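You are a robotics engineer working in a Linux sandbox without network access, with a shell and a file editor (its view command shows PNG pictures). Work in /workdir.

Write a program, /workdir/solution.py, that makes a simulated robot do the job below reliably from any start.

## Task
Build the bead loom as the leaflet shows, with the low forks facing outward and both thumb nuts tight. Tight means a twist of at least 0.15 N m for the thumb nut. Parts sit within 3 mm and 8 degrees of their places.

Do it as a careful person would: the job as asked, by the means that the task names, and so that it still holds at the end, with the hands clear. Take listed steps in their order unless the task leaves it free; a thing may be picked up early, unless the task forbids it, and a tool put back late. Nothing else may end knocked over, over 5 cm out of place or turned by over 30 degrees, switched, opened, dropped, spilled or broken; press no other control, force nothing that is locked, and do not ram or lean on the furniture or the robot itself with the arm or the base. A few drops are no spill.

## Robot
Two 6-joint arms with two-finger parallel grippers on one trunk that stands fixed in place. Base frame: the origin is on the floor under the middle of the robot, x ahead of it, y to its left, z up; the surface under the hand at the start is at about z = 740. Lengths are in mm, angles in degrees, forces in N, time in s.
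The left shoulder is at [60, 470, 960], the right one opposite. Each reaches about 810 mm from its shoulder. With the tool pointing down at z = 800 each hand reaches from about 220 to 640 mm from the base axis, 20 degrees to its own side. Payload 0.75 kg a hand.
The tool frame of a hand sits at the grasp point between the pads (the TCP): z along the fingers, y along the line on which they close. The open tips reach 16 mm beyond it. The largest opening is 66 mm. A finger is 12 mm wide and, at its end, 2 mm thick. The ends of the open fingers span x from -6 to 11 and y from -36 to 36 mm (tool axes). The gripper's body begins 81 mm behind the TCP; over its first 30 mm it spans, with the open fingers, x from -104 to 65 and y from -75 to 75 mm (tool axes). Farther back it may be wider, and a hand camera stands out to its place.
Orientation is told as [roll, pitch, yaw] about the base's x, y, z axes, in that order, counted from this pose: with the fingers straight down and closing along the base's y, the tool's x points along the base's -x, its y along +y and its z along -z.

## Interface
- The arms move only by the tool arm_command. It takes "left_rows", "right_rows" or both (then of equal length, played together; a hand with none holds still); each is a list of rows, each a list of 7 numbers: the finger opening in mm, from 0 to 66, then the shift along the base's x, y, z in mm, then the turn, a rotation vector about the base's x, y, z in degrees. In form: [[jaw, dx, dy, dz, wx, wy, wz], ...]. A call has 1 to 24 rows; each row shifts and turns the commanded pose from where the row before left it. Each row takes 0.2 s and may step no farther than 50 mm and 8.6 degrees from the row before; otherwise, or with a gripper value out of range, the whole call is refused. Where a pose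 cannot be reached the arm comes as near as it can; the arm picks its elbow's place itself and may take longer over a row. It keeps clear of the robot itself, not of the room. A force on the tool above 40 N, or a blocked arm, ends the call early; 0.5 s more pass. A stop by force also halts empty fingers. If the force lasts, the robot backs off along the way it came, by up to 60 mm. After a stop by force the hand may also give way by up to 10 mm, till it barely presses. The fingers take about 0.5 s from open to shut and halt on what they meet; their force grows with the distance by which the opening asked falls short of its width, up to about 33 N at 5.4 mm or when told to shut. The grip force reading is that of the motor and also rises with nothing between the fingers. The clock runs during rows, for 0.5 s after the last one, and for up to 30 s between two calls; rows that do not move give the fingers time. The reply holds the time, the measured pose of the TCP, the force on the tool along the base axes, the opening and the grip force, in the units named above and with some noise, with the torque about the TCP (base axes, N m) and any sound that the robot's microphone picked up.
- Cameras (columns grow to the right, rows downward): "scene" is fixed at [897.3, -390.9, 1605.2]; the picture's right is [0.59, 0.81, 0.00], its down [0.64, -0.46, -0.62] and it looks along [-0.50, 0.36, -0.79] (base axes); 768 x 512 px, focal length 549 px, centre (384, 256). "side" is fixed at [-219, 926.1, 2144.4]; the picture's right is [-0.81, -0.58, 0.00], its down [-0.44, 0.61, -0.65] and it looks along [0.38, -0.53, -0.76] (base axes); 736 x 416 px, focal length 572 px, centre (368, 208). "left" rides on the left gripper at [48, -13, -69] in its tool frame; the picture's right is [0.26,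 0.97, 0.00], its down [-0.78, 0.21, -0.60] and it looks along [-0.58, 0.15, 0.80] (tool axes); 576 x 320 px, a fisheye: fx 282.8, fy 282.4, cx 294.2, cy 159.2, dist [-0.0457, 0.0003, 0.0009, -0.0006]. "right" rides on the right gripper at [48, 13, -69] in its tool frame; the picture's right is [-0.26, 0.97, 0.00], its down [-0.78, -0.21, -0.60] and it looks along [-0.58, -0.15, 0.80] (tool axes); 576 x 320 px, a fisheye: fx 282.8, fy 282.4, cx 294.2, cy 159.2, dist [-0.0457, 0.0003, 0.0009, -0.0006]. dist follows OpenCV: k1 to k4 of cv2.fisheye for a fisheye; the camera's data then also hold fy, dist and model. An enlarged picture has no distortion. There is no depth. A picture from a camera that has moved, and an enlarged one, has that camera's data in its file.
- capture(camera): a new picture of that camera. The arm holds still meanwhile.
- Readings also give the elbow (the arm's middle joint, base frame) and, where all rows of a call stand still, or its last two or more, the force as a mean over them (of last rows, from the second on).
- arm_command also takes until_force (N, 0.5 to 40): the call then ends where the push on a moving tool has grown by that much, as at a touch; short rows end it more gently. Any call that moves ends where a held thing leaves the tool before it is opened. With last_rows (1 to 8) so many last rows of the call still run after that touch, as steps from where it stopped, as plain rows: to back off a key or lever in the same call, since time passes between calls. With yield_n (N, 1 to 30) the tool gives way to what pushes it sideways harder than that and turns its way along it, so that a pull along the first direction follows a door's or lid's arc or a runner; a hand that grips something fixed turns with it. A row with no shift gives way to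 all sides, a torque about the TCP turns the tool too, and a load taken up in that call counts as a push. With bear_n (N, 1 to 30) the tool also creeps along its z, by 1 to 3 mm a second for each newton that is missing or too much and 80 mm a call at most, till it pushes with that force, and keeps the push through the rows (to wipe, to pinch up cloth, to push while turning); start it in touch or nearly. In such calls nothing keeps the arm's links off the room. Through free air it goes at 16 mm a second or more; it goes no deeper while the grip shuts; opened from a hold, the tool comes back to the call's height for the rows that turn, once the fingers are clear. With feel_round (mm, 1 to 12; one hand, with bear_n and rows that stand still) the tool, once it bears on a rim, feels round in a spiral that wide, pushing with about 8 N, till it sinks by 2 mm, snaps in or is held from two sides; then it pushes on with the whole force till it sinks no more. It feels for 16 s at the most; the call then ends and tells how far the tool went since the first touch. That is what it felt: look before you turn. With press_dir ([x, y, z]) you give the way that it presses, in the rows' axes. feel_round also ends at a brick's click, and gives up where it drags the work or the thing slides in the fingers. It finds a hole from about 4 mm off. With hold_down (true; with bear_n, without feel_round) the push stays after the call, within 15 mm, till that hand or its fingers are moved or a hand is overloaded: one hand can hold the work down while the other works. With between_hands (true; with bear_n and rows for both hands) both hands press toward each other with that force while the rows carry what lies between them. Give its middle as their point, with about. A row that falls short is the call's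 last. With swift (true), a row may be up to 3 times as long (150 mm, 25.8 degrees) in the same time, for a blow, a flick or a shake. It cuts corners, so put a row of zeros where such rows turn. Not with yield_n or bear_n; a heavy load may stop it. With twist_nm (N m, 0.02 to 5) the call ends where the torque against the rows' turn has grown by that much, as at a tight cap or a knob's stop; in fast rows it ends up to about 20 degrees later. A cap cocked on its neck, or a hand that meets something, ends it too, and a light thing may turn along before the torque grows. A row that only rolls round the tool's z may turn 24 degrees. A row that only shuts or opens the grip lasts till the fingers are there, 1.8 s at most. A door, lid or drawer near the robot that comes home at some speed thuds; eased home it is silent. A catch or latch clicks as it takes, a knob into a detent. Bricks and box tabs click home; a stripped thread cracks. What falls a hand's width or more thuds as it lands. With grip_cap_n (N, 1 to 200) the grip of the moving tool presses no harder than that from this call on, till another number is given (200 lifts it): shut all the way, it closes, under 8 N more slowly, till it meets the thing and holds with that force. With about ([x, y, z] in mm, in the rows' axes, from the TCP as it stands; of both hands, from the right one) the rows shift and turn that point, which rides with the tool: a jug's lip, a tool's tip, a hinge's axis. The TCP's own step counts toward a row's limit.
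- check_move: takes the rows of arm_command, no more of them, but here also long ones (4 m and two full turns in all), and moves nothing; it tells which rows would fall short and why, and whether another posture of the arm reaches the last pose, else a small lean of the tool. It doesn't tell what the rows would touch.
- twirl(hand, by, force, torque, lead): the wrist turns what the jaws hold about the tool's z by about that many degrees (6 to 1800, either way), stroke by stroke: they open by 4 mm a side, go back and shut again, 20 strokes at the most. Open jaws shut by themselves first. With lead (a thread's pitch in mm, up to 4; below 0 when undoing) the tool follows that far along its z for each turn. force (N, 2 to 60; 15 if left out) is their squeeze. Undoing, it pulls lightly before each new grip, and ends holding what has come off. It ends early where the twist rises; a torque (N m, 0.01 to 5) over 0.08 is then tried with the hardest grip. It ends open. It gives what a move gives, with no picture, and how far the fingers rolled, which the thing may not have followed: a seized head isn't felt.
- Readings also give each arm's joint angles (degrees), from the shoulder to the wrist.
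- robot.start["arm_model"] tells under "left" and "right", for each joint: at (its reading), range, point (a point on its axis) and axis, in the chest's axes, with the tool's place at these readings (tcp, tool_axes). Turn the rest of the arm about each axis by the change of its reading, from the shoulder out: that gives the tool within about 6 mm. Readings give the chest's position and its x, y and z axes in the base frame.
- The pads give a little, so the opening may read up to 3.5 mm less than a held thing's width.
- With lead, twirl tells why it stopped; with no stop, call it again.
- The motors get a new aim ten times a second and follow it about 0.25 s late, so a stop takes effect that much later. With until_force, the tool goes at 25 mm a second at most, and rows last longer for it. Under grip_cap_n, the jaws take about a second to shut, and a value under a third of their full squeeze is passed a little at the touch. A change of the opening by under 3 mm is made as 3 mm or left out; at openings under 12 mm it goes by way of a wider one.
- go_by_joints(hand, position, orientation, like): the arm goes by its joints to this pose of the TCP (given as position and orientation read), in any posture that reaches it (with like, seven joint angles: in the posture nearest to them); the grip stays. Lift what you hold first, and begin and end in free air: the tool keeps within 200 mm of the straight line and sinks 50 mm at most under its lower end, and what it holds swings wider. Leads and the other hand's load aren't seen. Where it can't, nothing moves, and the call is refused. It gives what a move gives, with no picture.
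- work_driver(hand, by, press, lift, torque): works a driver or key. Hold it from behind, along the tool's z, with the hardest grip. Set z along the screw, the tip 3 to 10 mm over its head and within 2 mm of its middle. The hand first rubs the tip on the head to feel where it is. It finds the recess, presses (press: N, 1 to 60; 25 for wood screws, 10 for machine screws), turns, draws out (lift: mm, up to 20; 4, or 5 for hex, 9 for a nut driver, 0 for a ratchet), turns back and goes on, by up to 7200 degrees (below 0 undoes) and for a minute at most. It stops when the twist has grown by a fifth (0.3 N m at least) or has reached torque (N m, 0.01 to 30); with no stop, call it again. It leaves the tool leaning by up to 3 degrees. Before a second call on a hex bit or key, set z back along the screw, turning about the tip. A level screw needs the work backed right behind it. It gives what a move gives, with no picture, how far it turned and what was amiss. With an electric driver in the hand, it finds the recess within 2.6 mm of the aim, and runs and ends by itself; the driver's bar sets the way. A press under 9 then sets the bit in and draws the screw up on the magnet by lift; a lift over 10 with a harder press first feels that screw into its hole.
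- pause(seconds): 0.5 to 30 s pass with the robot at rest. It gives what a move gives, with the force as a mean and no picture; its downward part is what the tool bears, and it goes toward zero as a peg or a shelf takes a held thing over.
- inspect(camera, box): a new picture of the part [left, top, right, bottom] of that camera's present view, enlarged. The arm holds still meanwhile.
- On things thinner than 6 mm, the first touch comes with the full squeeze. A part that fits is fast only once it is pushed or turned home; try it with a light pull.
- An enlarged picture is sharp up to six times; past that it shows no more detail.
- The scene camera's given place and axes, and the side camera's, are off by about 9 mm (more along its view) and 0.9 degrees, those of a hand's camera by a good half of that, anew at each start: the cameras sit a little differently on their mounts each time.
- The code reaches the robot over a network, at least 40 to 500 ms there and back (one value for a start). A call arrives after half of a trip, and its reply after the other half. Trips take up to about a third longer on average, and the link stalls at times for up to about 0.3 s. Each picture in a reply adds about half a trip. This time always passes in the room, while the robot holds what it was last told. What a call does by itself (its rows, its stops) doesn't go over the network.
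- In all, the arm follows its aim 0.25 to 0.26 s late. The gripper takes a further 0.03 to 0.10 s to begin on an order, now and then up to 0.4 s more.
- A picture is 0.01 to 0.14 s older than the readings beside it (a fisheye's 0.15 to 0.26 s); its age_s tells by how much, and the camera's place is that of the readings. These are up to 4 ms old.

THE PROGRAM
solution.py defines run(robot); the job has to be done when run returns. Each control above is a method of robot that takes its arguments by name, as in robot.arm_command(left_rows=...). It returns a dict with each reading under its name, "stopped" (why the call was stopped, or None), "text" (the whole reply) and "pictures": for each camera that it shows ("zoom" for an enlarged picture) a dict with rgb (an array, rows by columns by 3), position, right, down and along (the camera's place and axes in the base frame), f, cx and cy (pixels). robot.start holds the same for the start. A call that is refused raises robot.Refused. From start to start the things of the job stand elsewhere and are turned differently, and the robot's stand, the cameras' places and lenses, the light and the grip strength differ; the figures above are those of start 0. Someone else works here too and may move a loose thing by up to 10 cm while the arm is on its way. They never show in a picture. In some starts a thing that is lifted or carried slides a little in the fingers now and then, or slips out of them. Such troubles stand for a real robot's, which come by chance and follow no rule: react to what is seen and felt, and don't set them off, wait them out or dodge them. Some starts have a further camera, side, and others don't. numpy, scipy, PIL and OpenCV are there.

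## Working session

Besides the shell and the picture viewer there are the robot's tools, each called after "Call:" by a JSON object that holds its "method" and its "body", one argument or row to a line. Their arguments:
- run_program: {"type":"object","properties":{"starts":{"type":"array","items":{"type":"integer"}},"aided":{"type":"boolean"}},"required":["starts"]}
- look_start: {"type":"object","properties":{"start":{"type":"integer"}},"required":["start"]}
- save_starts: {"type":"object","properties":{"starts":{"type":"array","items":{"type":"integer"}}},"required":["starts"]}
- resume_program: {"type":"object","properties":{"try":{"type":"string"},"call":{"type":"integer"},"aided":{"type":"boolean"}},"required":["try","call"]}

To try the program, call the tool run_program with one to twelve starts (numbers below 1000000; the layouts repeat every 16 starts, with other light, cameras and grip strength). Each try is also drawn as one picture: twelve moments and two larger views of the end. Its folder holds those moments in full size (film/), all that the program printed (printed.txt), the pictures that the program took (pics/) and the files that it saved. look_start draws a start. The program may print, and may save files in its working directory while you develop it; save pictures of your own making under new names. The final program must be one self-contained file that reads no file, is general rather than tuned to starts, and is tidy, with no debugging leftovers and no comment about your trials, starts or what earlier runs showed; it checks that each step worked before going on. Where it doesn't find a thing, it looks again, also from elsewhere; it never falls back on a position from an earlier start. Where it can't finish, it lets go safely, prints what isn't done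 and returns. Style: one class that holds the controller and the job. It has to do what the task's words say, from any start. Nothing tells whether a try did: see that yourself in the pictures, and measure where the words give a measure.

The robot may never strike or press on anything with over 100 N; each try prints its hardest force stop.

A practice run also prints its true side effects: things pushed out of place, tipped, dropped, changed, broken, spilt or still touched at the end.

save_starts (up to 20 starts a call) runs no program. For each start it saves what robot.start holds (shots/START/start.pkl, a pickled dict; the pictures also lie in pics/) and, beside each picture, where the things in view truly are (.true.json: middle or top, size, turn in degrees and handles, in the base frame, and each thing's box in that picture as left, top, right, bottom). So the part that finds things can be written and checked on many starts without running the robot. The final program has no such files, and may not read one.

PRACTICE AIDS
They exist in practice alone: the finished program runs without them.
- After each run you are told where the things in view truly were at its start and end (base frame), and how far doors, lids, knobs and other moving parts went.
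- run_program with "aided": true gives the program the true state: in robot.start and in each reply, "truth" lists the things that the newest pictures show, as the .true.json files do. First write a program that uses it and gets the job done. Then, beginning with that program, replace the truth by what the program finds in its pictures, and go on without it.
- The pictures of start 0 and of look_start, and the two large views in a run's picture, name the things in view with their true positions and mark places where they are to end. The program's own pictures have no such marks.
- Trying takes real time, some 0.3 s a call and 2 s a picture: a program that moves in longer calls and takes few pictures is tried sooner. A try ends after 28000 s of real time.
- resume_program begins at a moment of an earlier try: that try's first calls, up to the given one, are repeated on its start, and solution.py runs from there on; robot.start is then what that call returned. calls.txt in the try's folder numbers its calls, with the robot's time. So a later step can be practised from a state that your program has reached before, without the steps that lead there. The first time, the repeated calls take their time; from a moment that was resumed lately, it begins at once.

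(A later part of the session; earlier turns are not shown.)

```bash
cd /workdir; cat src/h_skills.py src/j_job.py
```

```text
    # ----------------------------------------------------------------------- taking and placing

    def take(self, move):
        """Looks at the thing from close by, grips it as planned and lifts it clear."""
        arm, hold, thing = move.arm, move.grip, move.thing
        planned = self.pose(thing)
        arm.jaw = 66.0
        self.travel(arm, shifted(planned @ move.start @ hold.pose, UP * 70), 1)
        self.expect(self.look(arm), thing)
        place = self.pose(thing) @ move.start
        goal = place @ hold.pose
        arm.jaw = min(hold.width + 16, 66.0)
        self.steer(arm, shifted(goal, UP * 45), shifted(goal, UP * 20))
        self.settle(arm, goal, np.array([0, 0, 10.0]), 0, 1.3)
        self.set_jaw(arm, 0)
        if abs(arm.opening + 1.0 - hold.width) > 3.5:
            self.set_jaw(arm, hold.width + 16)
            raise Setback(f"the grip on the {thing.name} missed", thing)
        rest = inverse(self.tool(arm)) @ place
        rest[1, 3] -= carry(rest, hold.pose[:3, 3] + hold.pose[:3, 2] * 10)[1]
        self.put(thing, rest, spread(1, 0.6, 0.8, 2, 2, 2), holder=arm)
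        arm.width = arm.opening
        self.rise(arm, 45)

    def see_held(self, arm, view):
        """Measures how the held thing lies in the fingers, where it may have slid."""
        thing = arm.held
        for slide in (spread(1, 0.1, 1, 0.5, 2.5, 0.5), spread(5, 0.5, 6, 2, 10, 3)):
            self.loosen(thing.slot, slide)
            if abs(arm.opening - arm.width) < 3 and self.observe(view, thing):
                return
        raise Setback(f"the {thing.name} is not seen in the hand")

    def hover(self, arm, parent, pose, mouth):
        """Brings the held thing to just above the mouth of its place, looking at both on the way.

        Gives the tool's goal and the point of the tool at which the thing will touch first."""
        thing = arm.held

        def goal():
            return (self.pose(parent) @ pose if parent else pose) @ inverse(self.own_pose(thing))

        self.travel(arm, shifted(goal(), UP * (mouth + 48)), 1)
        for height in (mouth + 20, mouth + 13):
            view = self.look(arm)
            if parent:
                self.expect(view, parent)
            self.see_held(arm, view)
            self.steer(arm, shifted(goal(), UP * height), rest=int(height > mouth + 15))
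        point = carry(self.own_pose(thing), (0, 0, -TENON) if thing.sort == "upright" and pose[2, 2] > 0.9 else (0, 0, 0))
        self.settle(arm, goal(), point, mouth + 2, 0.8 if mouth else 2.0)
        return goal(), point

    def insert(self, arm, goal, point, mouth):
        """Lowers the held thing, stirring it where it bears on a rim; tells whether it went all the way."""
        left, radii = self.lower(arm, goal, point, mouth), [8.0, 6.0, 4.0, 2.0]
        while left > (2.2 if mouth else 4.0):
            if not radii:
                return False
            self.stir(arm, goal, point, radii.pop())
            stuck, left = left, self.miss(arm, goal, point)[1]
            if left < stuck - 1.2:
                left = self.lower(arm, goal, point, mouth)
        return True

    def place(self, arm, move):
        """Sets the held thing down as planned; where it stays on a rim, lifts it and aims anew."""
        mouth, pose = move.seat.depth if move.seat else 0.0, move.pose
        for _ in range(4):
            if self.insert(arm, *self.hover(arm, move.parent, pose, mouth), mouth):
                return self.let_go(arm, move.parent, pose, SEATED if move.seat else STANDING)
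            self.unload(arm)
            self.rise(arm, 35)
            self.loosen(self.base.slot, spread(1, 1, 0.01, 0.01, 0.01, 0.4))
        raise Setback(f"the {arm.held.name} does not go in")

    def let_go(self, arm, parent, pose, doubt):
        """Opens the fingers, draws the hand up and looks where the thing has come to rest."""
        thing = arm.held
        self.unload(arm)
        self.set_jaw(arm, arm.opening + 15)
        self.put(thing, pose, doubt, parent)
        self.rise(arm, 60)
        self.set_jaw(arm, 66)
        self.expect(self.look(arm), thing)

    def carry_out(self, move):
        """Takes a thing and puts it at a seat or a free spot."""
        self.take(move)
        if move.seat and move.thing.sort == "nut":
            self.start_nut(move.arm, move.seat)
        else:
            self.place(move.arm, move)

    # ----------------------------------------------------------------------- thumb nuts

    def stroke(self, arm, nut, angle, **options):
        """Turns the gripped nut clockwise about its own axis; tells whether the stroke ran to its end."""
        start, axis, aims = tool_pose(arm, arm.aim), frame((NUT_OFFSET, 0, 0)), []
        for turn in np.linspace(0, angle, math.ceil(angle / 7.9) + 1)[1:]:
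            aims.append(joint_angles(arm, start @ axis @ flat(0, 0, 0, turn) @ inverse(axis)))
        centre = arm.centre
        whole = self.play(arm, aims, **options)
        arm.centre = centre
        if abs(arm.opening - arm.width) > 3:
            raise Setback("the thumb nut has left the fingers", nut)
        return whole

    def see_nut(self, arm, nut):
        """Looks at the nut on its stud, with which the base may have been drawn along."""
        self.loosen(self.base.slot, spread(3, 3, 0.01, 0.01, 0.01, 1))
        self.loosen(nut.slot, spread(0.1, 0.1, 1, 0.3, 0.3, 0.1))
        self.expect(self.look(arm), nut)

    def regrip(self, arm, nut):
        """Opens the fingers, turns the wrist back and grips the nut again, the tips just clear of the spool."""
        self.set_jaw(arm, 42)
        back = np.r_[arm.aim[:5], -STROKE / 2 * arm.side]
        turn = tool_pose(arm, back)[:3, :3] - tool_pose(arm, arm.aim)[:3, :3]
        self.nudge(arm, [back, joint_angles(arm, shifted(tool_pose(arm, back), -turn[:, 0] * NUT_OFFSET))], 1)
        self.see_nut(arm, nut)
        point, foot = np.array([NUT_OFFSET, 0, 16]), self.pose(nut)[:3, 3]
        goal = frame(foot, self.tool(arm)[:3, :3]) @ frame(-point)
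        arm.free = None
        for count in range(18):
            beside, above = self.miss(arm, goal, point)
            if above < max(TABLE + NUT_FOOT + 0.5 - foot[2], -3):
                self.steer(arm, shifted(goal, UP * 3))
                self.nudge(arm, [arm.aim + np.eye(6)[1] * (arm.sag - (arm.aim - arm.q)[1]) / 2])
            elif above < 4.2 + count / 10 and beside < 1.3 + count / 15:
                break
            elif self.sink(arm, goal, point, 2.0 * (above >= 4.2)):
                self.unload(arm)
                break
        beside, above = self.miss(arm, goal, point)
        if above < 7 and beside < 3:
            self.set_jaw(arm, 0)
        if abs(arm.opening - 23) > 2.5:
            raise Setback("the grip on the thumb nut missed", nut)
        arm.width = arm.opening

    def tighten(self, arm, nut):
        """Turns the nut on until the fingers slip, again and again from the angle at which they bite on its flutes.

        Gives the twists that this took, each paired with the twist of the empty wrist."""
        twists, roll = [], np.eye(6)[5] * arm.side
        for count in range(6):
            if count:
                self.set_jaw(arm, 0)
            self.stroke(arm, nut, 14)
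            loaded = arm.twist
            back = 13 if loaded > 0.29 else 5
            self.set_jaw(arm, 32)
            self.nudge(arm, [arm.aim - (back + 6) * roll, arm.aim - back * roll])
            twists.append((loaded, arm.twist))
        return twists

    def start_nut(self, arm, seat):
        """Sets the held nut on its stud and gives it the first stroke."""
        nut = arm.held
        turn = min(nut.kind.turns, key=lambda turn: abs(STROKE / 2 + arm.side * joint_angles(
            arm, self.pose(self.base) @ seat.pose @ turn @ inverse(self.own_pose(nut)))[5]))
        start = shifted(seat.pose @ turn, UP * (seat.depth - LEAD_IN))
        goal, point = self.hover(arm, self.base, start, LEAD_IN)
        if angle_between(goal[:3, 2], -UP) > 7 or length(point[:2] - (NUT_OFFSET, 0)) > 4:
            raise Setback("the thumb nut has slid in the fingers")
        self.lower(arm, goal, point, LEAD_IN)
        in_hand = self.own_pose(nut)
        self.put(nut, start, spread(0.3, 0.3, 1, 1, 1, 1), self.base)
        for _ in range(3):
            self.stroke(arm, nut, STROKE / 3)
            if self.miss(arm, goal, point)[1] > 2:
                self.stir(arm, goal, point, 2.0)
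        if self.miss(arm, goal, point)[1] > 2:
            self.put(nut, in_hand, spread(1, 1, 1, 2, 2, 2), holder=arm)
            raise Setback("the thumb nut does not go onto its stud")

    def reach_for(self, nut):
        """The arm whose fingers are round a nut on its stud; if there is none, the best one is brought there."""
        for arm in self.arms:
            if length(self.tool(arm)[:3, 3] - self.pose(nut)[:3, 3]) < 25:
                return arm
        options = []
        for arm in self.arms:
            axes = about_z(heading(self.pose(nut)[:3, 3] - arm.shoulder) - STROKE / 2) @ TOOL_DOWN
            pose = frame(self.pose(nut)[:3, 3] + UP * 3, axes) @ frame((-NUT_OFFSET, 0, -16))
            options.append((strain(arm, pose), arm, pose))
        cost, arm, pose = min(options, key=lambda option: option[0])
        if cost == np.inf:
            raise Setback("the thumb nut on its stud is out of reach")
        arm.jaw = 42.0
        self.travel(arm, shifted(pose, UP * 40))
        self.settle(arm, pose, np.array([NUT_OFFSET, 0, 16]), 3, 1.5)
        return arm

    def run_down(self, nut):
        """Turns a nut on its stud stroke by stroke until the twist rises, then tightens it."""
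        arm, twists, seated = self.reach_for(nut), [], False
        for _ in range(22):
            self.regrip(arm, nut)
            if not seated:
                seated = not self.stroke(arm, nut, STROKE, twist_nm=0.1) or arm.twist > 0.3
                nut.rest = shifted(nut.rest, -UP * np.clip(self.pose(nut)[2, 3] - TABLE - NUT_FOOT, 0, PITCH * STROKE / 360))
                continue
            twists += self.tighten(arm, nut)
            loaded, empty = np.array(twists).T
            nut.twist = np.sort(loaded)[-3:].mean() - empty.mean()
            if nut.twist < TIGHT / 2:
                twists, seated = [], False
            elif len(twists) >= (12 if nut.twist > FIRM_TWIST else 24):
                self.set_jaw(arm, 42)
                self.rise(arm, 50)
                self.set_jaw(arm, 66)
                return self.see_nut(arm, nut)
        raise Setback("the thumb nut does not get tight", nut)

    # ----------------------------------------------------------------------- sliding the base

    def pull(self, pull):
        """Draws the base along a planned track by the shut fingertips in a mortise."""
        arm, obstacles = pull.arm, self.obstacles([self.base])
        stands = [self.stand(), *pull.track]

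        def tool_at(stand, hold):
            return flat(*stand[:2], TABLE, stand[2]) @ frame(pull.handle) @ hold.pose

        def cost(hold):
            poses = [tool_at(stands[index], hold) for index in (0, len(stands) // 2, -1)]
            if trunk_distance(carry(shifted(poses[-1], np.r_[pull.way * 18, -6]), hand_points(0, arm.side))) < 0:
                return np.inf
            return hold.cost + sum(strain(arm, pose) + self.room_cost(arm, pose, 0, obstacles) for pose in poses) / 3

        hold = min(handle_grips(), key=cost)
        if cost(hold) == np.inf:
            return False
        arm.jaw = 66.0
        self.travel(arm, shifted(tool_at(self.stand(), hold), UP * 70), 1)
        self.expect(self.look(arm), self.base)
        self.set_jaw(arm, 0)
        goal, tip = tool_at(self.stand(), hold), np.array([2.8, 0, 16])
        self.steer(arm, shifted(goal, UP * 28))
        self.settle(arm, goal, tip, 11, 2.0)
        if self.lower(arm, goal, tip, 9) > 4:
            raise Setback("the fingertips did not find the mortise", self.base)
        for first in range(0, len(pull.track), 6):
            leg = [self.stand(), *pull.track[first:first + 6]]
            self.drag(arm, [tool_at(stand, hold) for stand in leg[1:]], tip, pull.way)
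            x, y, yaw = min(leg, key=lambda stand: self.miss(arm, tool_at(stand, hold), tip)[0])
            self.put(self.base, flat(x, y, TABLE, yaw), spread(12, 12, 0.3, 0.1, 0.1, 4))
            self.expect(self.look(arm), self.base)
            if length((self.stand() - leg[-1]) * (1, 1, 2.5)) > 18:
                break
        self.ease(arm)
        self.rise(arm, 50)
        self.loosen(self.base.slot, spread(2, 2, 0.05, 0.02, 0.02, 1))
        for thing in self.known():
            if thing.parent is self.base and not thing.done:
                self.loosen(thing.slot, STANDING * 4)
        self.set_jaw(arm, 66)
        self.expect(self.look(arm), self.base)
        return True

    def drag(self, arm, track, tip, way):
        """Leads the loaded fingertips along a track, the aim running ahead as far as it takes."""
        goal = track[-1]
        for _ in range(len(track) + 8):
            here = carry(self.tool(arm), tip)
            left = (carry(goal, tip) - here)[:2] @ way
            if left < 3 or length(tool_pose(arm, arm.aim)[:3, 3] - arm.read[:3, 3]) > 70:
                break
            near = track[max(len(track) - 1 - int(left / STRIDE), 0)]
            off = (carry(near, tip) - here - UP * 1.5) * (0.5, 0.5, 0.8)
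            off[:2] += way * (min(left, 14) - off[:2] @ way)
            spin = wrapped(heading(near[:2, 1]) - heading(self.tool(arm)[:2, 1]))
            change = np.linalg.solve(self.point_slopes(arm, tip), np.r_[off, 0, 0, spin / 2])
            if trunk_distance(carry(tool_pose(arm, arm.aim + change), hand_points(0, arm.side))) < -5:
                break
            self.nudge(arm, [arm.aim + change / 2, arm.aim + change])

    def ease(self, arm):
        """Takes the aim back to where the hand has got, so that it no longer pulls."""
        aim = tool_pose(arm, arm.aim)
        self.nudge(arm, [joint_angles(arm, shifted(aim, (arm.read - aim)[:3, 3] * (1, 1, 0)))])

    def bring_base_near(self):
        """Slides the base, with loose parts first set out of its way, until the open seats are within easy reach."""
        for _ in range(12):
            for plan in self.slide_plans():
                swept = [thing for thing, hit in zip(plan.loose, plan.swept) if hit]
                if swept:
                    track = np.vstack([pull.track for pull in plan.pulls])
                    move = self.route(swept[0], self.free_berths(swept[0], swept[0].kind.rests[:1], track))
                    if move.cost < np.inf:
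                        self.carry_out(move)
                        break
                elif self.pull(plan.pulls[0]):
                    break
            else:
                return

    # ----------------------------------------------------------------------- the job

    def candidates(self, seat):
        return [thing for thing in self.things if (thing.sort, thing.colour) == (seat.sort, seat.colour) and not thing.done]

    def sits_in(self, thing, seat, above=0.0):
        """Whether the thing is in its seat, or at most so far above it."""
        off = inverse(self.pose(self.base) @ seat.pose) @ self.pose(thing)
        shift = off[:3, 3] - UP * np.clip(off[2, 3], 0, above)
        cosine = {None: min(off[0, 0], off[2, 2]), 1: abs(off[1, 1]), 2: off[2, 2]}[thing.kind.axis]
        return length(shift) < 2.8 and cosine > math.cos(7 * RADIAN)

    def fill(self, seat):
        """Brings a part to the seat, by as many moves as it takes."""
        for _ in range(6):
            for thing in self.candidates(seat):
                threaded = thing.sort == "nut" and self.sits_in(thing, seat, seat.depth - 2)
                if threaded:
                    self.run_down(thing)
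                    if not self.sits_in(thing, seat, 1.5):
                        raise Setback("the thumb nut is tight above its spool", thing)
                if threaded or self.sits_in(thing, seat):
                    seat.thing, thing.done = thing, True
                    self.put(thing, seat.pose, SOCKETED, self.base)
                    return
            self.carry_out(self.next_move(self.candidates(seat), seat))
        raise Setback(f"the {self.candidates(seat)[0].name} does not get to its place", *self.candidates(seat))

    def difficulty(self, seat):
        """How hard a seat is to reach; one with a part already at it comes before all others."""
        if any(self.sits_in(thing, seat, seat.depth) for thing in self.candidates(seat)):
            return np.inf
        sort, place = self.kinds[seat.sort], self.pose(self.base) @ seat.pose
        return min(99, *[grip_costs(arm, [place], sort.grips, sort.turns).min() for arm in self.arms])

    def assemble(self):
        """Follows the leaflet; within a step the hardest seat goes first, while the others leave it room."""
        for step in self.steps:
            while any(not seat.thing for seat in step):
                self.fill(max((seat for seat in step if not seat.thing), key=self.difficulty))

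    def check(self):
        """Looks whether every part still sits in its seat."""
        self.far_views = []
        views = list(self.overview())
        for seat in (seat for step in self.steps for seat in step):
            thing = seat.thing
            if not any(self.observe(view, thing, thing.kind.sure + BEYOND_DOUBT) for view in views[::-1]):
                view = self.peek(carry(self.pose(thing), thing.kind.shape.middle), height=170)
                if view:
                    self.expect(view, thing)
                    views.append(view)
            if not self.sits_in(thing, seat):
                raise Setback(f"the {thing.name} has left its place", thing)

    # ----------------------------------------------------------------------- setbacks

    def lose(self, thing):
        """Gives up the belief of where a thing is, but for a hint where to look first."""
        if thing.rest is not None and (not thing.parent or thing.parent.rest is not None):
            thing.last = self.pose(thing)
        if thing.holder:
            thing.holder.held, thing.holder = None, None
        thing.rest, thing.done = None, False
        for seat in (seat for step in self.steps for seat in step if seat.thing is thing):
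            seat.thing = None

    def draw_back(self, arm):
        """Takes a hand that is near the work straight up, after opening it unless it holds something."""
        if arm.adrift:
            self.take_aim(arm)
        height = TABLE + (190 if arm.held else 150) - self.tool(arm)[2, 3]
        if height > 10:
            if not arm.held:
                self.ease(arm)
                self.set_jaw(arm, arm.opening + 15 if arm.opening > 4 else arm.jaw)
            self.rise(arm, height)

    def set_down(self, arm):
        """Puts what the hand holds on a free spot, feeling for the top, as it may lie otherwise than believed."""
        thing = arm.held
        moves = (self.route(thing, self.free_berths(thing, rests)) for rests in (thing.kind.rests[:1], thing.kind.rests))
        move = next((move for move in moves if move.cost < np.inf), None)
        if move:
            goal = self.berth(move.parent, move.pose).place @ move.grip.pose
            self.travel(arm, shifted(goal, UP * 45))
        else:
            goal = shifted(self.tool(arm), UP * (TABLE + 16 - self.tool(arm)[2, 3]))
        self.steer(arm, shifted(goal, UP * 25))
        self.lower(arm, shifted(goal, -UP * 2), np.zeros(3), 0)
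        self.unload(arm)
        self.set_jaw(arm, arm.opening + 15)
        self.lose(thing)
        self.draw_back(arm)

    def recover(self):
        """Gives up what the last setback left in doubt, and takes the hands away from the work."""
        for thing in reversed(self.doubted):
            self.lose(thing)
        self.far_views, self.doubted = [], ()
        self.loosen(self.base.slot, spread(1.5, 1.5, 0.01, 0.01, 0.01, 0.5))
        for arm in self.arms:
            self.draw_back(arm)

    def empty_hands(self):
        for arm in self.arms:
            if arm.held:
                self.set_down(arm)

    def retire(self):
        self.empty_hands()
        for arm in self.arms:
            self.park(arm)

    def undone(self):
        return ([f"{seat.colour or ''} {seat.sort} not in its place".strip() for step in self.steps for seat in step if not seat.thing]
                + [f"thumb nut tight by only {nut.twist:.2f} N m" for nut in self.nuts if nut.done and nut.twist < TIGHT])

    def attempt(self, steps, tries):
        """Goes through the steps, from the first again after each setback; tells whether it got to the end."""
        for _ in range(tries):
            try:
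                self.recover()
                for step in steps:
                    step()
                return True
            except Setback as setback:
                self.doubted = setback.things
                self.report(f"Setback: {setback}.")
            except self.robot.Refused as refusal:
                self.report(f"Refused: {refusal}")
                for arm in self.arms:
                    arm.adrift = True
        return False

    def build(self):
        steps = [self.survey, self.empty_hands, self.survey, self.bring_base_near, self.assemble, self.check]
        checked = self.attempt(steps, MOST_SETBACKS)
        self.attempt([self.retire], 3)
        undone = self.undone() or ([] if checked else ["the last check"])
        self.report("Not done: " + "; ".join(undone) if undone else "The loom is built.")

    @staticmethod
    def report(text):
        print(text)


def run(robot):
    LoomBuilder(robot).build()
```

```bash
cd /workdir; cat devrun.py; cat sol_dev.py; cat t_mv.py; cat t_bal.py; cat t_bias.py | head -40; cat ls.sh; cat res.sh
```

```text
from dev import *
import traceback,os
class Spy:
    """Wraps the robot: counts calls and pictures, keeps odd reply lines."""
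    def __init__(s,robot,pr): s.robot=robot; s.start=robot.start; s.Refused=robot.Refused; s.pr=pr; s.calls=0; s.npic=0; s.last=robot.start; s.truth=robot.start.get('truth'); s.hist=[]
    def __getattr__(s,name):
        f=getattr(s.robot,name)
        def call(**kw):
            r=f(**kw); s.calls+=1
            if name in('inspect','capture'): s.npic+=1; s.pic=list(r['pictures'].values())[0]
            if 'left_position' in r: s.last=r
            if r.get('truth'): s.truth=r['truth']
            ex=[l for l in r['text'].split('\n') if l and not l.startswith(('left_','right_','chest','t:','truth','stops so far')) and 'joints allow' not in l]
            if name not in('inspect','capture') and (ex or r.get('stopped')): s.pr('  !!',name,r.get('stopped'),ex)
            return r
        return call
class Dev(LoomBuilder):
    verbose=1
    def __init__(s,robot):
        s.f=open('log.txt','w'); s.spy=Spy(robot,s.pr); s.nfit=0; s.moves=[]; os.makedirs('fits',exist_ok=True); s.label=''
        super().__init__(s.spy)
    def pr(s,*a): print(f'[{s.spy.calls}]',*a,file=s.f,flush=True)
    def observe(s,view,thing,*a,**k):
        s.label=thing.name+('(held)' if thing.holder else ''); r=super().observe(view,thing,*a,**k); s.label=''; return r
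    def look(s,arm):
        v=super().look(arm); v.n=s.spy.npic; v.pic=s.spy.pic; return v
    def look_from(s,cam,box):
        v=super().look_from(cam,box)
        if v: v.n=s.spy.npic; v.pic=s.spy.pic
        return v
    def match(s,view,thing,centre,radius,tumbled=False):
        s.quiet=True; t=time.time(); fits=super().match(view,thing,centre,radius,tumbled); s.quiet=False; fits=sorted(fits,key=lambda f:-credit(f))
        s.pr(f'  match {thing.name} pic{view.n} {"close" if view.arm else "far"}{" tumbled"*tumbled} {time.time()-t:.0f}s',*[f'{credit(f):.2f}@{f.middle[0]:.0f},{f.middle[1]:.0f},{f.middle[2]-TABLE:.0f}/{heading(f.pose[:2,0]):.0f}/t{angle_between(f.pose[:3,2],UP):.0f}' for f in fits])
        return fits
    def recognise(s,view,thing,centre,radius):
        s.dump(f'rec_{view.n}',view=view,thing=thing,centre=centre,radius=radius); r=super().recognise(view,thing,centre,radius); s.pr('RECOG',thing.name,r,centre.round(),radius); return r
    def dump(s,name,**more):
        d={k:v for k,v in s.__dict__.items() if k not in('robot','spy','f','moves')}; vs=[*s.far_views,*[v for v in more.values() if hasattr(v,'spreads')]]
        keep=[(v.image,v.spreads) for v in vs]
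        for v in vs: v.image,v.spreads=None,[]
        for k in s.kinds.values(): k.shape.outlines={}
        pickle.dump((d,more),open(name+'.pkl','wb'))
        for v,(a,b) in zip(vs,keep): v.image,v.spreads=a,b
    def sight(s,view,shape,where,blockers,*a):
        f=super().sight(view,shape,where,blockers,*a)
        if not hasattr(view,'n'): view.n=s.spy.npic; view.pic=s.spy.pic
        if getattr(s,'quiet',0): return f
        s.nfit+=1
        s.pr(f'  fit{s.nfit} pic{view.n} {s.label} score {f.score:.2f} n {f.count} sur {f.surprise:.1f}',f.twist.round(1))
        cv2.imwrite(f'fits/{s.nfit:03d}.jpg',draw(view,[(shape,f.pose,blockers)],text=f'{s.nfit} {s.label} {f.score:.2f}'),[cv2.IMWRITE_JPEG_QUALITY,92])
        pickle.dump(dict(n=view.n,pic={k:v for k,v in view.pic.items() if k!='rgb'},pose=view.pose,shape=Record(**dict(vars(shape),outlines={})),expected=where(s.mean),doubt=f.doubt,bl=blockers,fit=f.pose,score=f.score,label=s.label),open(f'fits/{s.nfit:03d}.pkl','wb'))
        return f
    def play(s,arm,aims,rest=0,**k):
        r=super().play(arm,aims,rest,**k); L=s.spy.last
        s.moves.append(dict(call=s.spy.calls,h=arm.name,aim=arm.aim,q=arm.q,centre=arm.centre,T=s.tool(arm),F=L[arm.name+'_force'],M=L[arm.name+'_moment'],w=arm.opening)); return r
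    def settle(s,arm,goal,point,height,tol):
        c=s.spy.calls
        try: super().settle(arm,goal,point,height,tol)
        finally: s.pr('  settle',round(height,1),np.round(s.miss(arm,goal,point),2),'rot',twist_between(goal,s.tool(arm))[3:].round(1),s.spy.calls-c,'calls')
    def lower(s,arm,goal,point,mouth):
        c=s.spy.calls; r=super().lower(arm,goal,point,mouth); s.pr('  lower',np.round(s.miss(arm,goal,point),2),'F',arm.force,s.spy.calls-c,'calls'); return r
    def stir(s,arm,goal,point,radius):
        super().stir(arm,goal,point,radius); s.pr('  STIR',radius,np.round(s.miss(arm,goal,point),2))
    def carry_out(s,m):
        checkpoint(s); s.pr('MOVE',m.thing.name,s.pose(m.thing)[:3,3].round(),m.arm.name,'lean',m.grip.lean,'w',m.grip.width,'cost',round(m.cost,1),'to','seat' if m.seat else 'base' if m.parent else 'table',m.pose[:3,3].round()); return super().carry_out(m)
    def pull(s,p):
        checkpoint(s); s.pr('PULL',p.arm.name,p.handle,s.stand().round(1),'->',p.track[-1].round(1)); r=super().pull(p); s.pr('  pulled',s.stand().round(1)); return r
    def sits_in(s,thing,seat,above=0.):
        r=super().sits_in(thing,seat,above); off=inverse(s.pose(s.base)@seat.pose)@s.pose(thing)
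        if length(off[:3,3])<15 and not above: s.pr('  sits',thing.name,r,off[:3,3].round(1),'tilt',round(angle_between(off[:3,thing.kind.axis or 2]*np.sign(off[1,1] if thing.kind.axis==1 else 1),np.eye(3)[thing.kind.axis or 2]),1))
        return r
    def recover(s):
        s.dump(f'sb_{s.spy.calls}'); return super().recover()
    def stroke(s,arm,nut,angle,**k):
        r=super().stroke(arm,nut,angle,**k); s.pr('  stroke',angle,r,'q6',round(arm.q[5]),'M',round(arm.twist,2),'w',arm.opening,'g',s.spy.last[arm.name+'_grip_force'],'off',carry(inverse(s.tool(arm)),s.pose(nut)[:3,3]).round(1),'z',round(s.pose(nut)[2,3]-TABLE,1)); return r
    def tighten(s,arm,nut):
        r=super().tighten(arm,nut); s.pr('  tighten',np.array(r).T.round(2).tolist()); return r
    def survey(s):
        super().survey()
        if not hasattr(s,'compared'):
            from lay import layout
            s.compared=1; s.compare(layout(int(os.getcwd().split('start')[-1])%16))
    def report(s,t): s.pr('REPORT',t); print(t)
    def snap(s,P,rad,tag,cams=None):
        for cam in s.cameras:
            if cams and cam.name not in cams: continue
            p=cam.picture; v=Record(pose=nudged(camera_pose(p),s.mean[cam.slot]),f=p['f'],centre=np.array([p['cx'],p['cy']]))
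            u=project(v,np.array(P,float)); h=p['f']*rad/length(P-v.pose[:3,3]); H,W=p['rgb'].shape[:2]
            b=[max(0,u[0]-h*1.4),max(0,u[1]-h),min(W,u[0]+h*1.4),min(H,u[1]+h)]
            if b[2]-b[0]>20 and b[3]-b[1]>20:
                im=s.spy.inspect(camera=cam.name,box=[int(x) for x in b])['pictures']['zoom']['rgb'][...,::-1].copy(); cv2.putText(im,f'{s.spy.calls} {tag}',(4,20),0,.7,(255,255,0),2); cv2.imwrite(f'snap_{s.spy.npic:03d}_{tag}.jpg',im)
    def from_truth(s):
        tr=s.spy.start['truth']; T=lambda n:[t for t in tr if n in t['name']]; D=spread(3,3,.05,.02,.02,1.5)
        def at(t): return flat(*t['centre'][:2],TABLE,t['yaw'])
        s.put(s.base,at(T('base')[0]),spread(1,1,.05,.02,.02,.5))
        u=T('upright'); c=np.mean([t['centre'] for t in u],0); s.put(s.block,flat(*c[:2],TABLE,u[0]['yaw'])@flat(-4,0,0),D)
        u=T('roller')+T('spring'); c=np.mean([t['centre'] for t in u],0); s.put(s.cradle,flat(*c[:2],TABLE,u[0]['yaw']),D)
        for c,th in s.spools.items(): s.put(th,at(T(c)[0]),D)
        for th,t in zip(s.nuts,T('nut')): s.put(th,at(t),D)
        s.put(s.cup,at(T('cup')[0]),D)
        near=[s.pose(t)[0,3]-t.kind.size for t in s.things if not t.parent and t.kind.grips]
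        s.front=min(300,min(near)-5); s.back=max(650,max(carry(s.pose(t),t.kind.shape.edges[:,:3])[:,0].max() for t in s.things)+20)
    def compare(s,truth):
        out=[]
        for t in s.things:
            key={'base':'base','block':'block','cradle':'cradle','spool':t.colour,'nut':'nut','cup':'cup','upright':'upright','roller':'roller','bar':'spring'}[t.sort]
            if not any(t is k for k in s.known()): out.append(t.sort+' LOST'); continue
            m=carry(s.pose(t),t.kind.shape.middle); tr=min((x for x in truth if key in x['name']),key=lambda x:length((m-x['centre'])[:2]),default=dict(centre=m,yaw=0))
            out.append(f"{t.sort[:3]} {length((m-tr['centre'])[:2]):.0f}"+(f"/{wrapped(heading(s.pose(t)[:2,0])-tr['yaw']):.0f}" if t.sort in('base','upright') else ''))
        s.pr('COMPARE',' '.join(out))
    def save(s):
        pickle.dump(dict(moves=s.moves,mean=s.mean),open('log.pkl','wb'))
        for a in s.arms: s.pr(a.name,'zeros',s.mean[a.zeros],'mount',s.mean[a.mount],'eye',s.mean[a.eye])
        for t in s.known(): s.pr(t.name,s.pose(t)[:3,3].round(1),rotation_vector(s.pose(t)[:3,:3]).round(1))
def guarded(d,f):
    try: f()
    except Exception: d.pr(traceback.format_exc())
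    d.save()
def checkpoint(d):
    far,d.far_views=d.far_views,[]; d.dump(f'ck_{d.spy.calls}'); d.far_views=far
def load(run,name,robot=None,call=0):
    st,more=pickle.load(open(glob.glob(f'/workdir/runs/{run:03d}_*/{name}.pkl')[0],'rb'))
    d=Dev.__new__(Dev); d.__dict__.update(st); d.kinds=kinds()
    for t in d.things: t.kind=d.kinds[t.sort]
    for v in [*d.far_views,*[v for v in more.values() if hasattr(v,'spreads')]]: v.image=view_of(v.pic).image
    d.f=open('log.txt','w') if robot else sys.stdout; d.robot=d.spy=Spy(robot or Record(start={},Refused=Exception),d.pr); d.spy.calls=call; d.moves=[]; os.makedirs('fits',exist_ok=True); return d,Record(**more)
def restore(robot,run,call): return load(run,f'ck_{call}',robot,call)[0]
import sys; sys.path.insert(0,'/workdir')
from devrun import *
def run(robot):
    d=Dev(robot)
    guarded(d,d.build)
from dev import *
L=pickle.load(open(glob.glob('runs/0'+sys.argv[1].replace('s','_start')+('' if 's' in sys.argv[1] else '_*')+'/log.pkl')[0],'rb'))
a,b=int(sys.argv[2]),int(sys.argv[3]); prev=None
for m in L['moves']:
    if a<=m['call']<=b:
        if prev: print(m['call'],m['T'][:3,3].round(1),*(('daim',(m['aim']-prev['aim']).round(2),'dq',(m['q']-prev['q']).round(2)) if len(sys.argv)>4 else ()),'lag',(m['aim']-m['q']).round(2),m['F'],m['w'])
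    prev=m
from t_bias import *
import collections, scipy.linalg
res=collections.defaultdict(list)
for run,st in ((41,20),(41,18),(41,21),(41,23),(41,19)):
    D=f'runs/{run:03d}_start{st}'
    for k in range(1,len(glob.glob(D+'/fits/*.pkl'))+1):
        F=pickle.load(open(f'{D}/fits/{k:03d}.pkl','rb'))
        if not F['label'] or F['score']<.4 or F['pose'][2,3]>1200 or 'held' in F['label'] or (F['label']=='base' and k%5): continue
        F,v=FV(run,st,k); p,t=contours(v,F['shape'],F['fit'],F['bl'])
        if len(p)<20: continue
        px,n=imaged(v,F['fit'],p,t); o,m=edge_offsets(v,px,n,1.2)
        w=scipy.linalg.eigh((n.T*m)@n,n.T@n+1e-6*np.eye(2),eigvals_only=True)[0]
        L=np.round(np.arctan2(n[:,1],n[:,0])*4/np.pi).astype(int)%4; b=min(m[L==i].mean() for i in range(4) if (L==i).sum()>=3)
        lab=F['label'].split()[-1]; 
        if st==20 and k>84 and lab=='nut': lab='FALSE'
        res[lab].append((m.mean(),w,b))
for k,v in res.items(): v=np.array(v); print(k,len(v),'score',np.percentile(v[:,0],[0,10,50,100]),'eig',np.percentile(v[:,1],[0,10,50,90,100]),'bin',np.percentile(v[:,2],[0,10,50,90,100]))
from dev import *
from PIL import Image
def FV(run,start,k):
    D=glob.glob(f'/workdir/runs/{run:03d}_start{start}')[0]; F=pickle.load(open(f'{D}/fits/{k:03d}.pkl','rb'))
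    f=sorted(glob.glob(D+'/pics/*zoom*.png'),key=lambda f:int(f.split('/')[-1].split('_')[0]))[F['n']-1]
    v=view_of(dict(F['pic'],rgb=np.array(Image.open(f).convert('RGB')))); v.pose=F['pose']; return F,v
if __name__=='__main__':
    out=[]
    for st,k in((16,66),(17,49),(16,108),(17,91)):
        F,v=FV(40,st,k); K=3
        E=F['expected']
        if k>90: 
            B=FV(40,st,k-1)[0]['fit']; loc=inverse(B)@F['fit']; s=min(STUDS.values(),key=lambda s:length(loc[:2,3]-s)); E=B@flat(*s,NUT_FOOT)
        im=draw(v,[(F['shape'],E,F['bl'],(0,255,0))],k=K); c=(project(v,carry(E,F['shape'].middle))*K).astype(int)
        r=230; cv2.imwrite(f'v/b{len(out)}.png',np.pad(im,((r,r),(r,r),(0,0)))[c[1]:c[1]+2*r,c[0]:c[0]+2*r]); out.append(f'v/b{len(out)}.png')
    cv2.imwrite('v/bias.png',mont([cv2.imread(f) for f in out],2,600))
#!/bin/bash
# short summary of a run: ls.sh run [start]
for d in /workdir/runs/$(printf %03d $1)_start${2:-*}; do echo "== $(basename $d) calls $(tail -1 $d/log.txt | cut -d' ' -f1) moves $(grep -c MOVE $d/log.txt) pulls $(grep -c 'PULL' $d/log.txt) stirs $(grep -c STIR $d/log.txt)"; grep -h "REPORT\|Error\|sits.*False\|!!" $d/log.txt | grep -v "torque grew" | cut -c1-130 | head -14; grep -h tighten $d/log.txt | python3 -c "
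import sys,numpy as np
print('   twists',[round(float(np.sort(a[0])[-3:].mean()-np.mean(a[1])),2) for l in sys.stdin for a in [eval(l.split('tighten')[1])]])"; done
#!/bin/bash
# res.sh run call 'job code'
cat > /workdir/solution.py <<F
import sys; sys.path.insert(0,'/workdir')
from devrun import *
def run(robot):
    d=restore(robot,$1,$2)
    def job():
        ${3:-d.bring_base_near(); d.assemble()}
        for a in d.arms: d.park(a)
    guarded(d,job)
F
cd /workdir; sh mk.sh; python3 -c "import solution" && echo ok
```

```bash
cd /workdir; grep -n "PULL\|pulled\|!!\|REPORT" runs/041_start22/log.txt | cut -c1-150 | head -50
```

```text
104:[58] PULL left [122.  80.  20.] [468.4 -39.4  18.1] -> [386.8 -31.   45.9]
110:[89]   !! arm_command stopped in row 2 (left hand): the force on the tool passed its limit at 40 N (the readings are from after the stop); the com
111:[90] REPORT Setback: the arm was stopped.
112:[95] PULL left [122.  80.  20.] [441.3 -30.5  27.5] -> [365.1 -11.4  55.9]
119:[132]   !! arm_command stopped in row 2 (left hand): the force on the tool passed its limit at 47 N (the readings are from after the stop); the co
120:[133] REPORT Setback: the arm was stopped.
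121:[138] PULL right [-122.   80.   20.] [366.9  -7.1  54.3] -> [393.1 -51.8  73.3]
125:[162]   !! arm_command stopped in row 2 (right hand): the arm was blocked (hand on something outside); the commanded pose is now the measured one 
126:[163] REPORT Setback: the arm was stopped.
127:[168] PULL right [-122.   80.   20.] [368.7  -7.   54.4] -> [394.8 -51.8  73.4]
129:[171] REPORT Setback: the base is not seen where it should be.
132:[178] PULL right [-122.   80.   20.] [370.4 -19.   62.3] -> [386.1 -51.9  75.6]
136:[199]   !! arm_command stopped in row 2 (right hand): the arm was blocked (hand on something outside); the commanded pose is now the measured one 
137:[200] REPORT Setback: the arm was stopped.
138:[205] PULL right [-122.   80.   20.] [370.  -19.3  62.4] -> [383.9 -47.2  73.8]
142:[225]   !! arm_command stopped in row 2 (right hand): the arm was blocked (hand on something outside); the commanded pose is now the measured one 
143:[226] REPORT Setback: the arm was stopped.
144:[231] PULL right [-122.  -20.   20.] [366.3 -28.7  65.2] -> [390.8 -49.8  74.1]
148:[249]   !! arm_command stopped in row 2 (right hand): the force on the tool passed its limit at 40 N (the readings are from after the stop); the c
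149:[250] REPORT Setback: the arm was stopped.
150:[255] PULL right [-122.  -20.   20.] [363.6 -39.6  66.4] -> [386.4 -46.8  73.9]
154:[274]   !! arm_command stopped in row 2 (right hand): the force on the tool passed its limit at 40 N (the readings are from after the stop); the c
155:[275] REPORT Setback: the arm was stopped.
156:[280] PULL right [-122.  -20.   20.] [363.4 -40.7  66.3] -> [386.2 -47.8  73.8]
160:[298]   !! arm_command stopped in row 2 (right hand): the force on the tool passed its limit at 40 N (the readings are from after the stop); the c
161:[299] REPORT Setback: the arm was stopped.
162:[304] PULL right [-122.  -20.   20.] [363.  -41.2  66.5] -> [385.8 -48.4  74. ]
166:[323]   !! arm_command stopped in row 2 (right hand): the force on the tool passed its limit at 40 N (the readings are from after the stop); the c
167:[324] REPORT Setback: the arm was stopped.
168:[329] PULL right [-122.  -20.   20.] [361.6 -42.7  66.5] -> [384.5 -49.9  73.9]
172:[348]   !! arm_command stopped in row 2 (right hand): the force on the tool passed its limit at 40 N (the readings are from after the stop); the c
173:[349] REPORT Setback: the arm was stopped.
174:[354] PULL right [-122.  -20.   20.] [362.2 -42.8  66.7] -> [385.  -50.1  74.2]
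178:[373]   !! arm_command stopped in row 2 (right hand): the force on the tool passed its limit at 40 N (the readings are from after the stop); the c
179:[374] REPORT Setback: the arm was stopped.
180:[379] PULL right [-122.  -20.   20.] [362.3 -42.7  67. ] -> [385.1 -50.   74.5]
184:[397]   !! arm_command stopped in row 2 (right hand): the force on the tool passed its limit at 40 N (the readings are from after the stop); the c
185:[398] REPORT Setback: the arm was stopped.
186:[403] PULL right [-122.  -20.   20.] [361.7 -44.1  66.9] -> [384.5 -51.3  74.4]
190:[422]   !! arm_command stopped in row 2 (right hand): the force on the tool passed its limit at 40 N (the readings are from after the stop); the c
191:[423] REPORT Setback: the arm was stopped.
192:[429] REPORT Not done: teal spool not in its place; red spool not in its place; nut not in its place; nut not in its place; cup not in its place; 
```

```bash
cd /workdir; python3 t_mv.py 41s22 66 92 | cut -c1-170; echo; python3 t_mv.py 41s22 146 163| cut -c1-170; echo;  python3 t_mv.py 41s22 238 250| cut -c1-170
```

```text
66 [556.7  78.  781.9] lag [-0.02 -0.51 -0.19  0.21  0.04  0.49] [2.9, -1.0, 2.4] 0.0
67 [554.6  77.1 778.5] lag [-0.02 -0.61 -0.15  0.13 -0.32  0.06] [-2.8, 0.6, 1.9] 0.0
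68 [554.8  75.9 777.3] lag [ 0.   -0.73 -0.06 -0.03 -0.38  0.2 ] [-6.1, 3.6, 2.5] 0.0
69 [554.5  75.9 776. ] lag [-0.02 -0.55 -0.18  0.03 -0.56  0.06] [-3.0, 1.2, 2.7] 0.0
70 [555.3  75.3 771.2] lag [ 0.01 -0.84 -0.14 -0.11 -0.16  0.06] [3.8, -4.1, 1.3] 0.0
71 [555.8  74.8 771.2] lag [ 0.02 -0.59 -0.18 -0.16 -0.16  0.12] [0.3, -0.5, 2.6] 0.0
72 [555.7  74.7 769.8] lag [-0.02 -0.44 -0.27 -0.03 -0.15  0.02] [0.3, -0.2, 2.9] 0.0
73 [555.7  74.7 767.1] lag [-0.02 -0.46 -0.27 -0.03 -0.13  0.03] [-0.6, -0.9, 2.7] 0.0
74 [555.9  74.5 765.7] lag [-0.01 -0.36 -0.27 -0.12 -0.16  0.09] [-0.9, -0.7, 4.1] 0.0
75 [556.   74.1 765.1] lag [-0.   -0.14 -0.36 -0.23 -0.12  0.07] [-4.8, 2.3, 5.6] 0.0
76 [550.1  78.4 765.6] lag [ 0.45 -0.95  1.19 -0.25  0.15  0.53] [15.4, -10.1, 1.7] 0.0
77 [539.6  85.1 767.1] lag [ 0.95 -0.69  1.04 -0.44  0.4   1.19] [14.9, -9.8, 3.0] 0.0
78 [529.8  91.1 767.9] lag [ 1.59 -0.25  0.53 -0.4   1.16  1.21] [12.0, -4.2, 2.9] 0.0
79 [521.9  94.6 768. ] lag [ 2.36 -0.38  1.39 -0.52  0.6   1.61] [16.6, -6.9, 5.4] 0.0
80 [508.3  95.3 768.9] lag [2.42 0.09 1.23 0.66 0.38 0.59] [13.1, -3.2, 6.8] 0.0
81 [504.1  97.  769. ] lag [3.2  0.24 1.52 0.09 0.76 1.25] [17.7, -5.3, 8.0] 0.0
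82 [502.8  97.2 769.2] lag [3.71 0.51 1.68 0.71 0.9  0.91] [18.1, -4.8, 9.4] 0.0
83 [502.1  97.6 769.3] lag [4.31 0.86 1.82 0.61 0.87 0.79] [15.5, -1.0, 11.3] 0.0
84 [501.8  97.5 769.3] lag [4.87 1.21 2.   0.62 0.74 0.73] [20.0, -2.1, 13.5] 0.0
85 [501.7  97.5 769.3] lag [5.41 1.53 2.28 0.66 0.43 0.67] [19.8, 0.3, 16.7] 0.0
86 [501.6  97.4 769.3] lag [5.98 1.93 2.36 0.52 0.51 1.07] [19.5, 1.9, 21.5] 0.0
90 [504.   95.6 768.3] lag [ 0.24 -1.28 -0.34 -0.25 -0.46  0.31] [-0.5, 1.5, -0.3] 0.0
91 [502.   97.  769.1] lag [-0.   -1.71  0.34  0.05  0.26 -0.01] [10.0, -9.2, -4.4] 0.0
92 [501.8  97.1 769.2] lag [ 0.02 -1.65  0.2  -0.05  0.43  0.09] [10.0, -9.1, -3.5] 0.0

146 [235.6 -56.4 780.6] lag [ 0.26 -0.69 -0.05  0.23 -0.07 -0.26] [0.5, -0.2, 3.4] 0.0
147 [235.6 -56.4 779.4] lag [ 0.26 -0.6  -0.05  0.13 -0.23 -0.14] [-0.1, -1.3, 3.1] 0.0
148 [235.6 -56.4 777.8] lag [ 0.28 -0.48 -0.17  0.   -0.17 -0.02] [0.0, 0.1, 3.0] 0.0
149 [236.  -56.4 776.2] lag [ 0.2  -0.64 -0.07  0.18 -0.15 -0.47] [-1.4, -2.4, 2.5] 0.0
150 [235.8 -56.8 774.3] lag [ 0.23 -0.58 -0.09  0.08 -0.33 -0.44] [-0.8, -1.4, 2.8] 0.0
151 [235.2 -57.4 770.2] lag [ 0.17 -0.73 -0.16  0.15 -0.31 -0.47] [-1.1, -2.0, 2.2] 0.0
152 [236.3 -55.8 768.9] lag [ 0.17 -0.46 -0.28  0.17  0.23 -0.33] [1.0, 1.3, 3.1] 0.0
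153 [236.2 -56.2 767.2] lag [ 0.18 -0.38 -0.28  0.18  0.05 -0.38] [-0.9, -0.6, 2.5] 0.0
154 [235.9 -55.8 764.8] lag [ 0.18 -0.35 -0.32  0.07  0.16 -0.32] [-0.1, -0.7, 2.2] 0.0
155 [234.3 -58.8 763.4] lag [-1.07 -1.1   0.95 -0.42  0.14 -0.56] [3.7, 13.2, 1.0] 0.0
156 [235.9 -70.4 764. ] lag [-1.65 -1.04  0.64 -0.65  0.09 -0.5 ] [1.7, 13.8, 1.9] 0.0
157 [244.1 -81.6 764. ] lag [-1.65 -1.12  0.58 -0.82 -0.   -0.35] [0.2, 10.7, 1.2] 0.0
158 [244.9 -86.6 764.3] lag [-2.65 -1.08  0.5  -1.62  0.51 -0.17] [-0.8, 16.2, -0.7] 0.0
159 [244.9 -91.6 764.5] lag [-3.91 -1.09  0.47 -2.19  0.69 -0.32] [-2.9, 17.1, -1.6] 0.0
160 [245.1 -97.1 764.6] lag [-5.22 -1.02  0.26 -2.69  0.71 -0.38] [-7.3, 20.0, -1.9] 0.0
161 [ 245.5 -101.   765.6] lag [-6.63 -1.04  0.38 -3.38  0.22 -0.39] [-15.4, 16.3, -1.0] 0.0
163 [ 245.1 -100.2  766.5] lag [ 0.06 -1.18 -0.44  0.04 -0.03 -0.11] [-0.9, -0.8, 0.0] 0.0

238 [ 333.8 -156.8  783.3] lag [-0.21 -0.33 -0.08 -0.18 -0.07  0.1 ] [0.6, 0.7, 2.9] 0.0
239 [ 334.4 -157.1  781.3] lag [-0.21 -0.27 -0.09  0.03 -0.1  -0.12] [-0.4, -0.1, 3.0] 0.0
240 [ 334.2 -157.6  779.2] lag [-0.16 -0.34 -0.01  0.07 -0.34 -0.18] [-0.9, 0.7, 2.9] 0.0
241 [ 333.3 -156.7  777.1] lag [-0.21 -0.48 -0.11 -0.19 -0.07  0.05] [-0.6, 0.9, 2.5] 0.0
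242 [ 334.5 -156.9  775.6] lag [-0.15 -0.39 -0.   -0.05 -0.27 -0.07] [0.8, 0.5, 1.7] 0.0
243 [ 334.5 -157.   773.6] lag [-0.19 -0.31 -0.04  0.14 -0.25 -0.26] [1.3, 0.0, 2.3] 0.0
244 [ 334.6 -157.   770.5] lag [-0.16 -0.4  -0.03  0.13 -0.18 -0.22] [-0.5, 0.2, 2.8] 0.0
245 [ 334.5 -157.1  768.4] lag [-0.15 -0.33 -0.05  0.14 -0.22 -0.32] [0.0, 0.8, 3.7] 0.0
246 [ 334.6 -157.   765.1] lag [-0.15 -0.46 -0.01  0.13 -0.12 -0.3 ] [0.4, 0.2, 1.9] 0.0
247 [ 334.7 -158.7  763.9] lag [-1.63 -0.06 -1.27 -0.16 -0.48 -0.83] [-12.8, -6.6, 9.0] 0.0
248 [ 334.8 -158.3  763.3] lag [-3.14 -0.01 -1.91 -0.88 -1.56 -0.8 ] [-24.6, -11.2, 12.2] 0.0
250 [ 334.4 -158.2  763.7] lag [-0.02 -1.1  -0.45  0.19 -0.05 -0.16] [-0.7, -0.8, -0.5] 0.0
```

```bash
cd /workdir; for s in 18 19 20 21 23; do echo == $s; grep -n "PULL\|pulled\|force on the tool\|blocked" runs/041_start$s/log.txt | cut -c1-130 | head -12; done
```

```text
== 18
106:[61] PULL left [122.  80.  20.] [ 485.  -109.4   44. ] -> [ 378.1 -101.3   81.3]
113:[94]   pulled [ 465.  -103.6   52.7]
114:[94] PULL left [122.  80.  20.] [ 465.  -103.6   52.7] -> [ 368.5 -132.9   88.4]
123:[132]   pulled [ 385.8 -127.3   82.2]
== 19
105:[57] PULL right [-122.   80.   20.] [376.7 -11.5  94.9] -> [352.2 -55.1  94.6]
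111:[82]   pulled [353.9 -46.9  93.7]
== 20
123:[89] PULL left [-122.   80.   20.] [479.1  21.7 -92.1] -> [399.8 -52.7 -80.9]
129:[121]   !! arm_command stopped in row 2 (left hand): the force on the tool passed its limit at 40 N (the readings are from aft
== 21
115:[94] PULL left [-122.  -20.   20.] [ 515.3  -53.7 -103.8] -> [416.9 -43.7 -74.6]
122:[129]   !! arm_command stopped in row 2 (left hand): the force on the tool passed its limit at 49 N (the readings are from aft
124:[135] PULL left [-122.  -20.   20.] [447.4 -51.5 -81.7] -> [425.7 -85.7 -71.4]
130:[162]   pulled [425.1 -82.4 -72. ]
== 23
111:[88] PULL left [-122.  -20.   20.] [564.3 -33.8 -97.5] -> [437.9 -60.2 -59. ]
118:[119]   pulled [538.2 -36.6 -88.6]
119:[119] PULL left [-122.  -20.   20.] [538.2 -36.6 -88.6] -> [440.5 -52.3 -59.4]
127:[158]   pulled [460.8 -50.4 -64.4]
128:[158] PULL right [122. -20.  20.] [460.8 -50.4 -64.4] -> [392.  -76.4 -86.5]
135:[193]   pulled [393.1 -74.2 -86.4]
```

```bash
cd /workdir; ls runs/041_start22/ runs/041_start22/film | head -60; grep -n "stopped in row" runs/041_start22/log.txt | sed -n 3p | cut -c1-600; cat runs/041_start22/printed.txt | tail -5 | cut -c1-300
```

```text
runs/041_start22/:
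calls.txt
ck_138.pkl
ck_168.pkl
ck_178.pkl
ck_205.pkl
ck_231.pkl
ck_255.pkl
ck_280.pkl
ck_304.pkl
ck_329.pkl
ck_354.pkl
ck_379.pkl
ck_403.pkl
ck_58.pkl
ck_95.pkl
film
film.png
fits
log.pkl
log.txt
pics
printed.txt
rec_14.pkl
rec_15.pkl
rec_16.pkl
rec_17.pkl
rec_18.pkl
rec_19.pkl
rec_20.pkl
rec_30.pkl
rec_7.pkl
sb_0.pkl
sb_133.pkl
sb_163.pkl
sb_171.pkl
sb_200.pkl
sb_226.pkl
sb_250.pkl
sb_275.pkl
sb_299.pkl
sb_324.pkl
sb_349.pkl
sb_374.pkl
sb_398.pkl
sb_423.pkl
sb_90.pkl
solution.py

runs/041_start22/film:
00_0s.png
01_23s.png
02_49s.png
03_99s.png
04_157s.png
05_192s.png
06_239s.png
07_281s.png
08_347s.png
09_407s.png
125:[162]   !! arm_command stopped in row 2 (right hand): the arm was blocked (hand on something outside); the commanded pose is now the measured one ['stops so far: 3, the hardest at 47 N', 'stopped in row 2 (right hand): the arm was blocked (hand on something outside); the commanded pose is now the measured one']
Setback: the arm was stopped.
Setback: the arm was stopped.
Setback: the arm was stopped.
Setback: the arm was stopped.
Not done: teal spool not in its place; red spool not in its place; nut not in its place; nut not in its place; cup not in its place; upright not in its place; upright not in its place; upright not in its place; upright not in its place; roller not in its place; roller not in its place; bar not in it
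```

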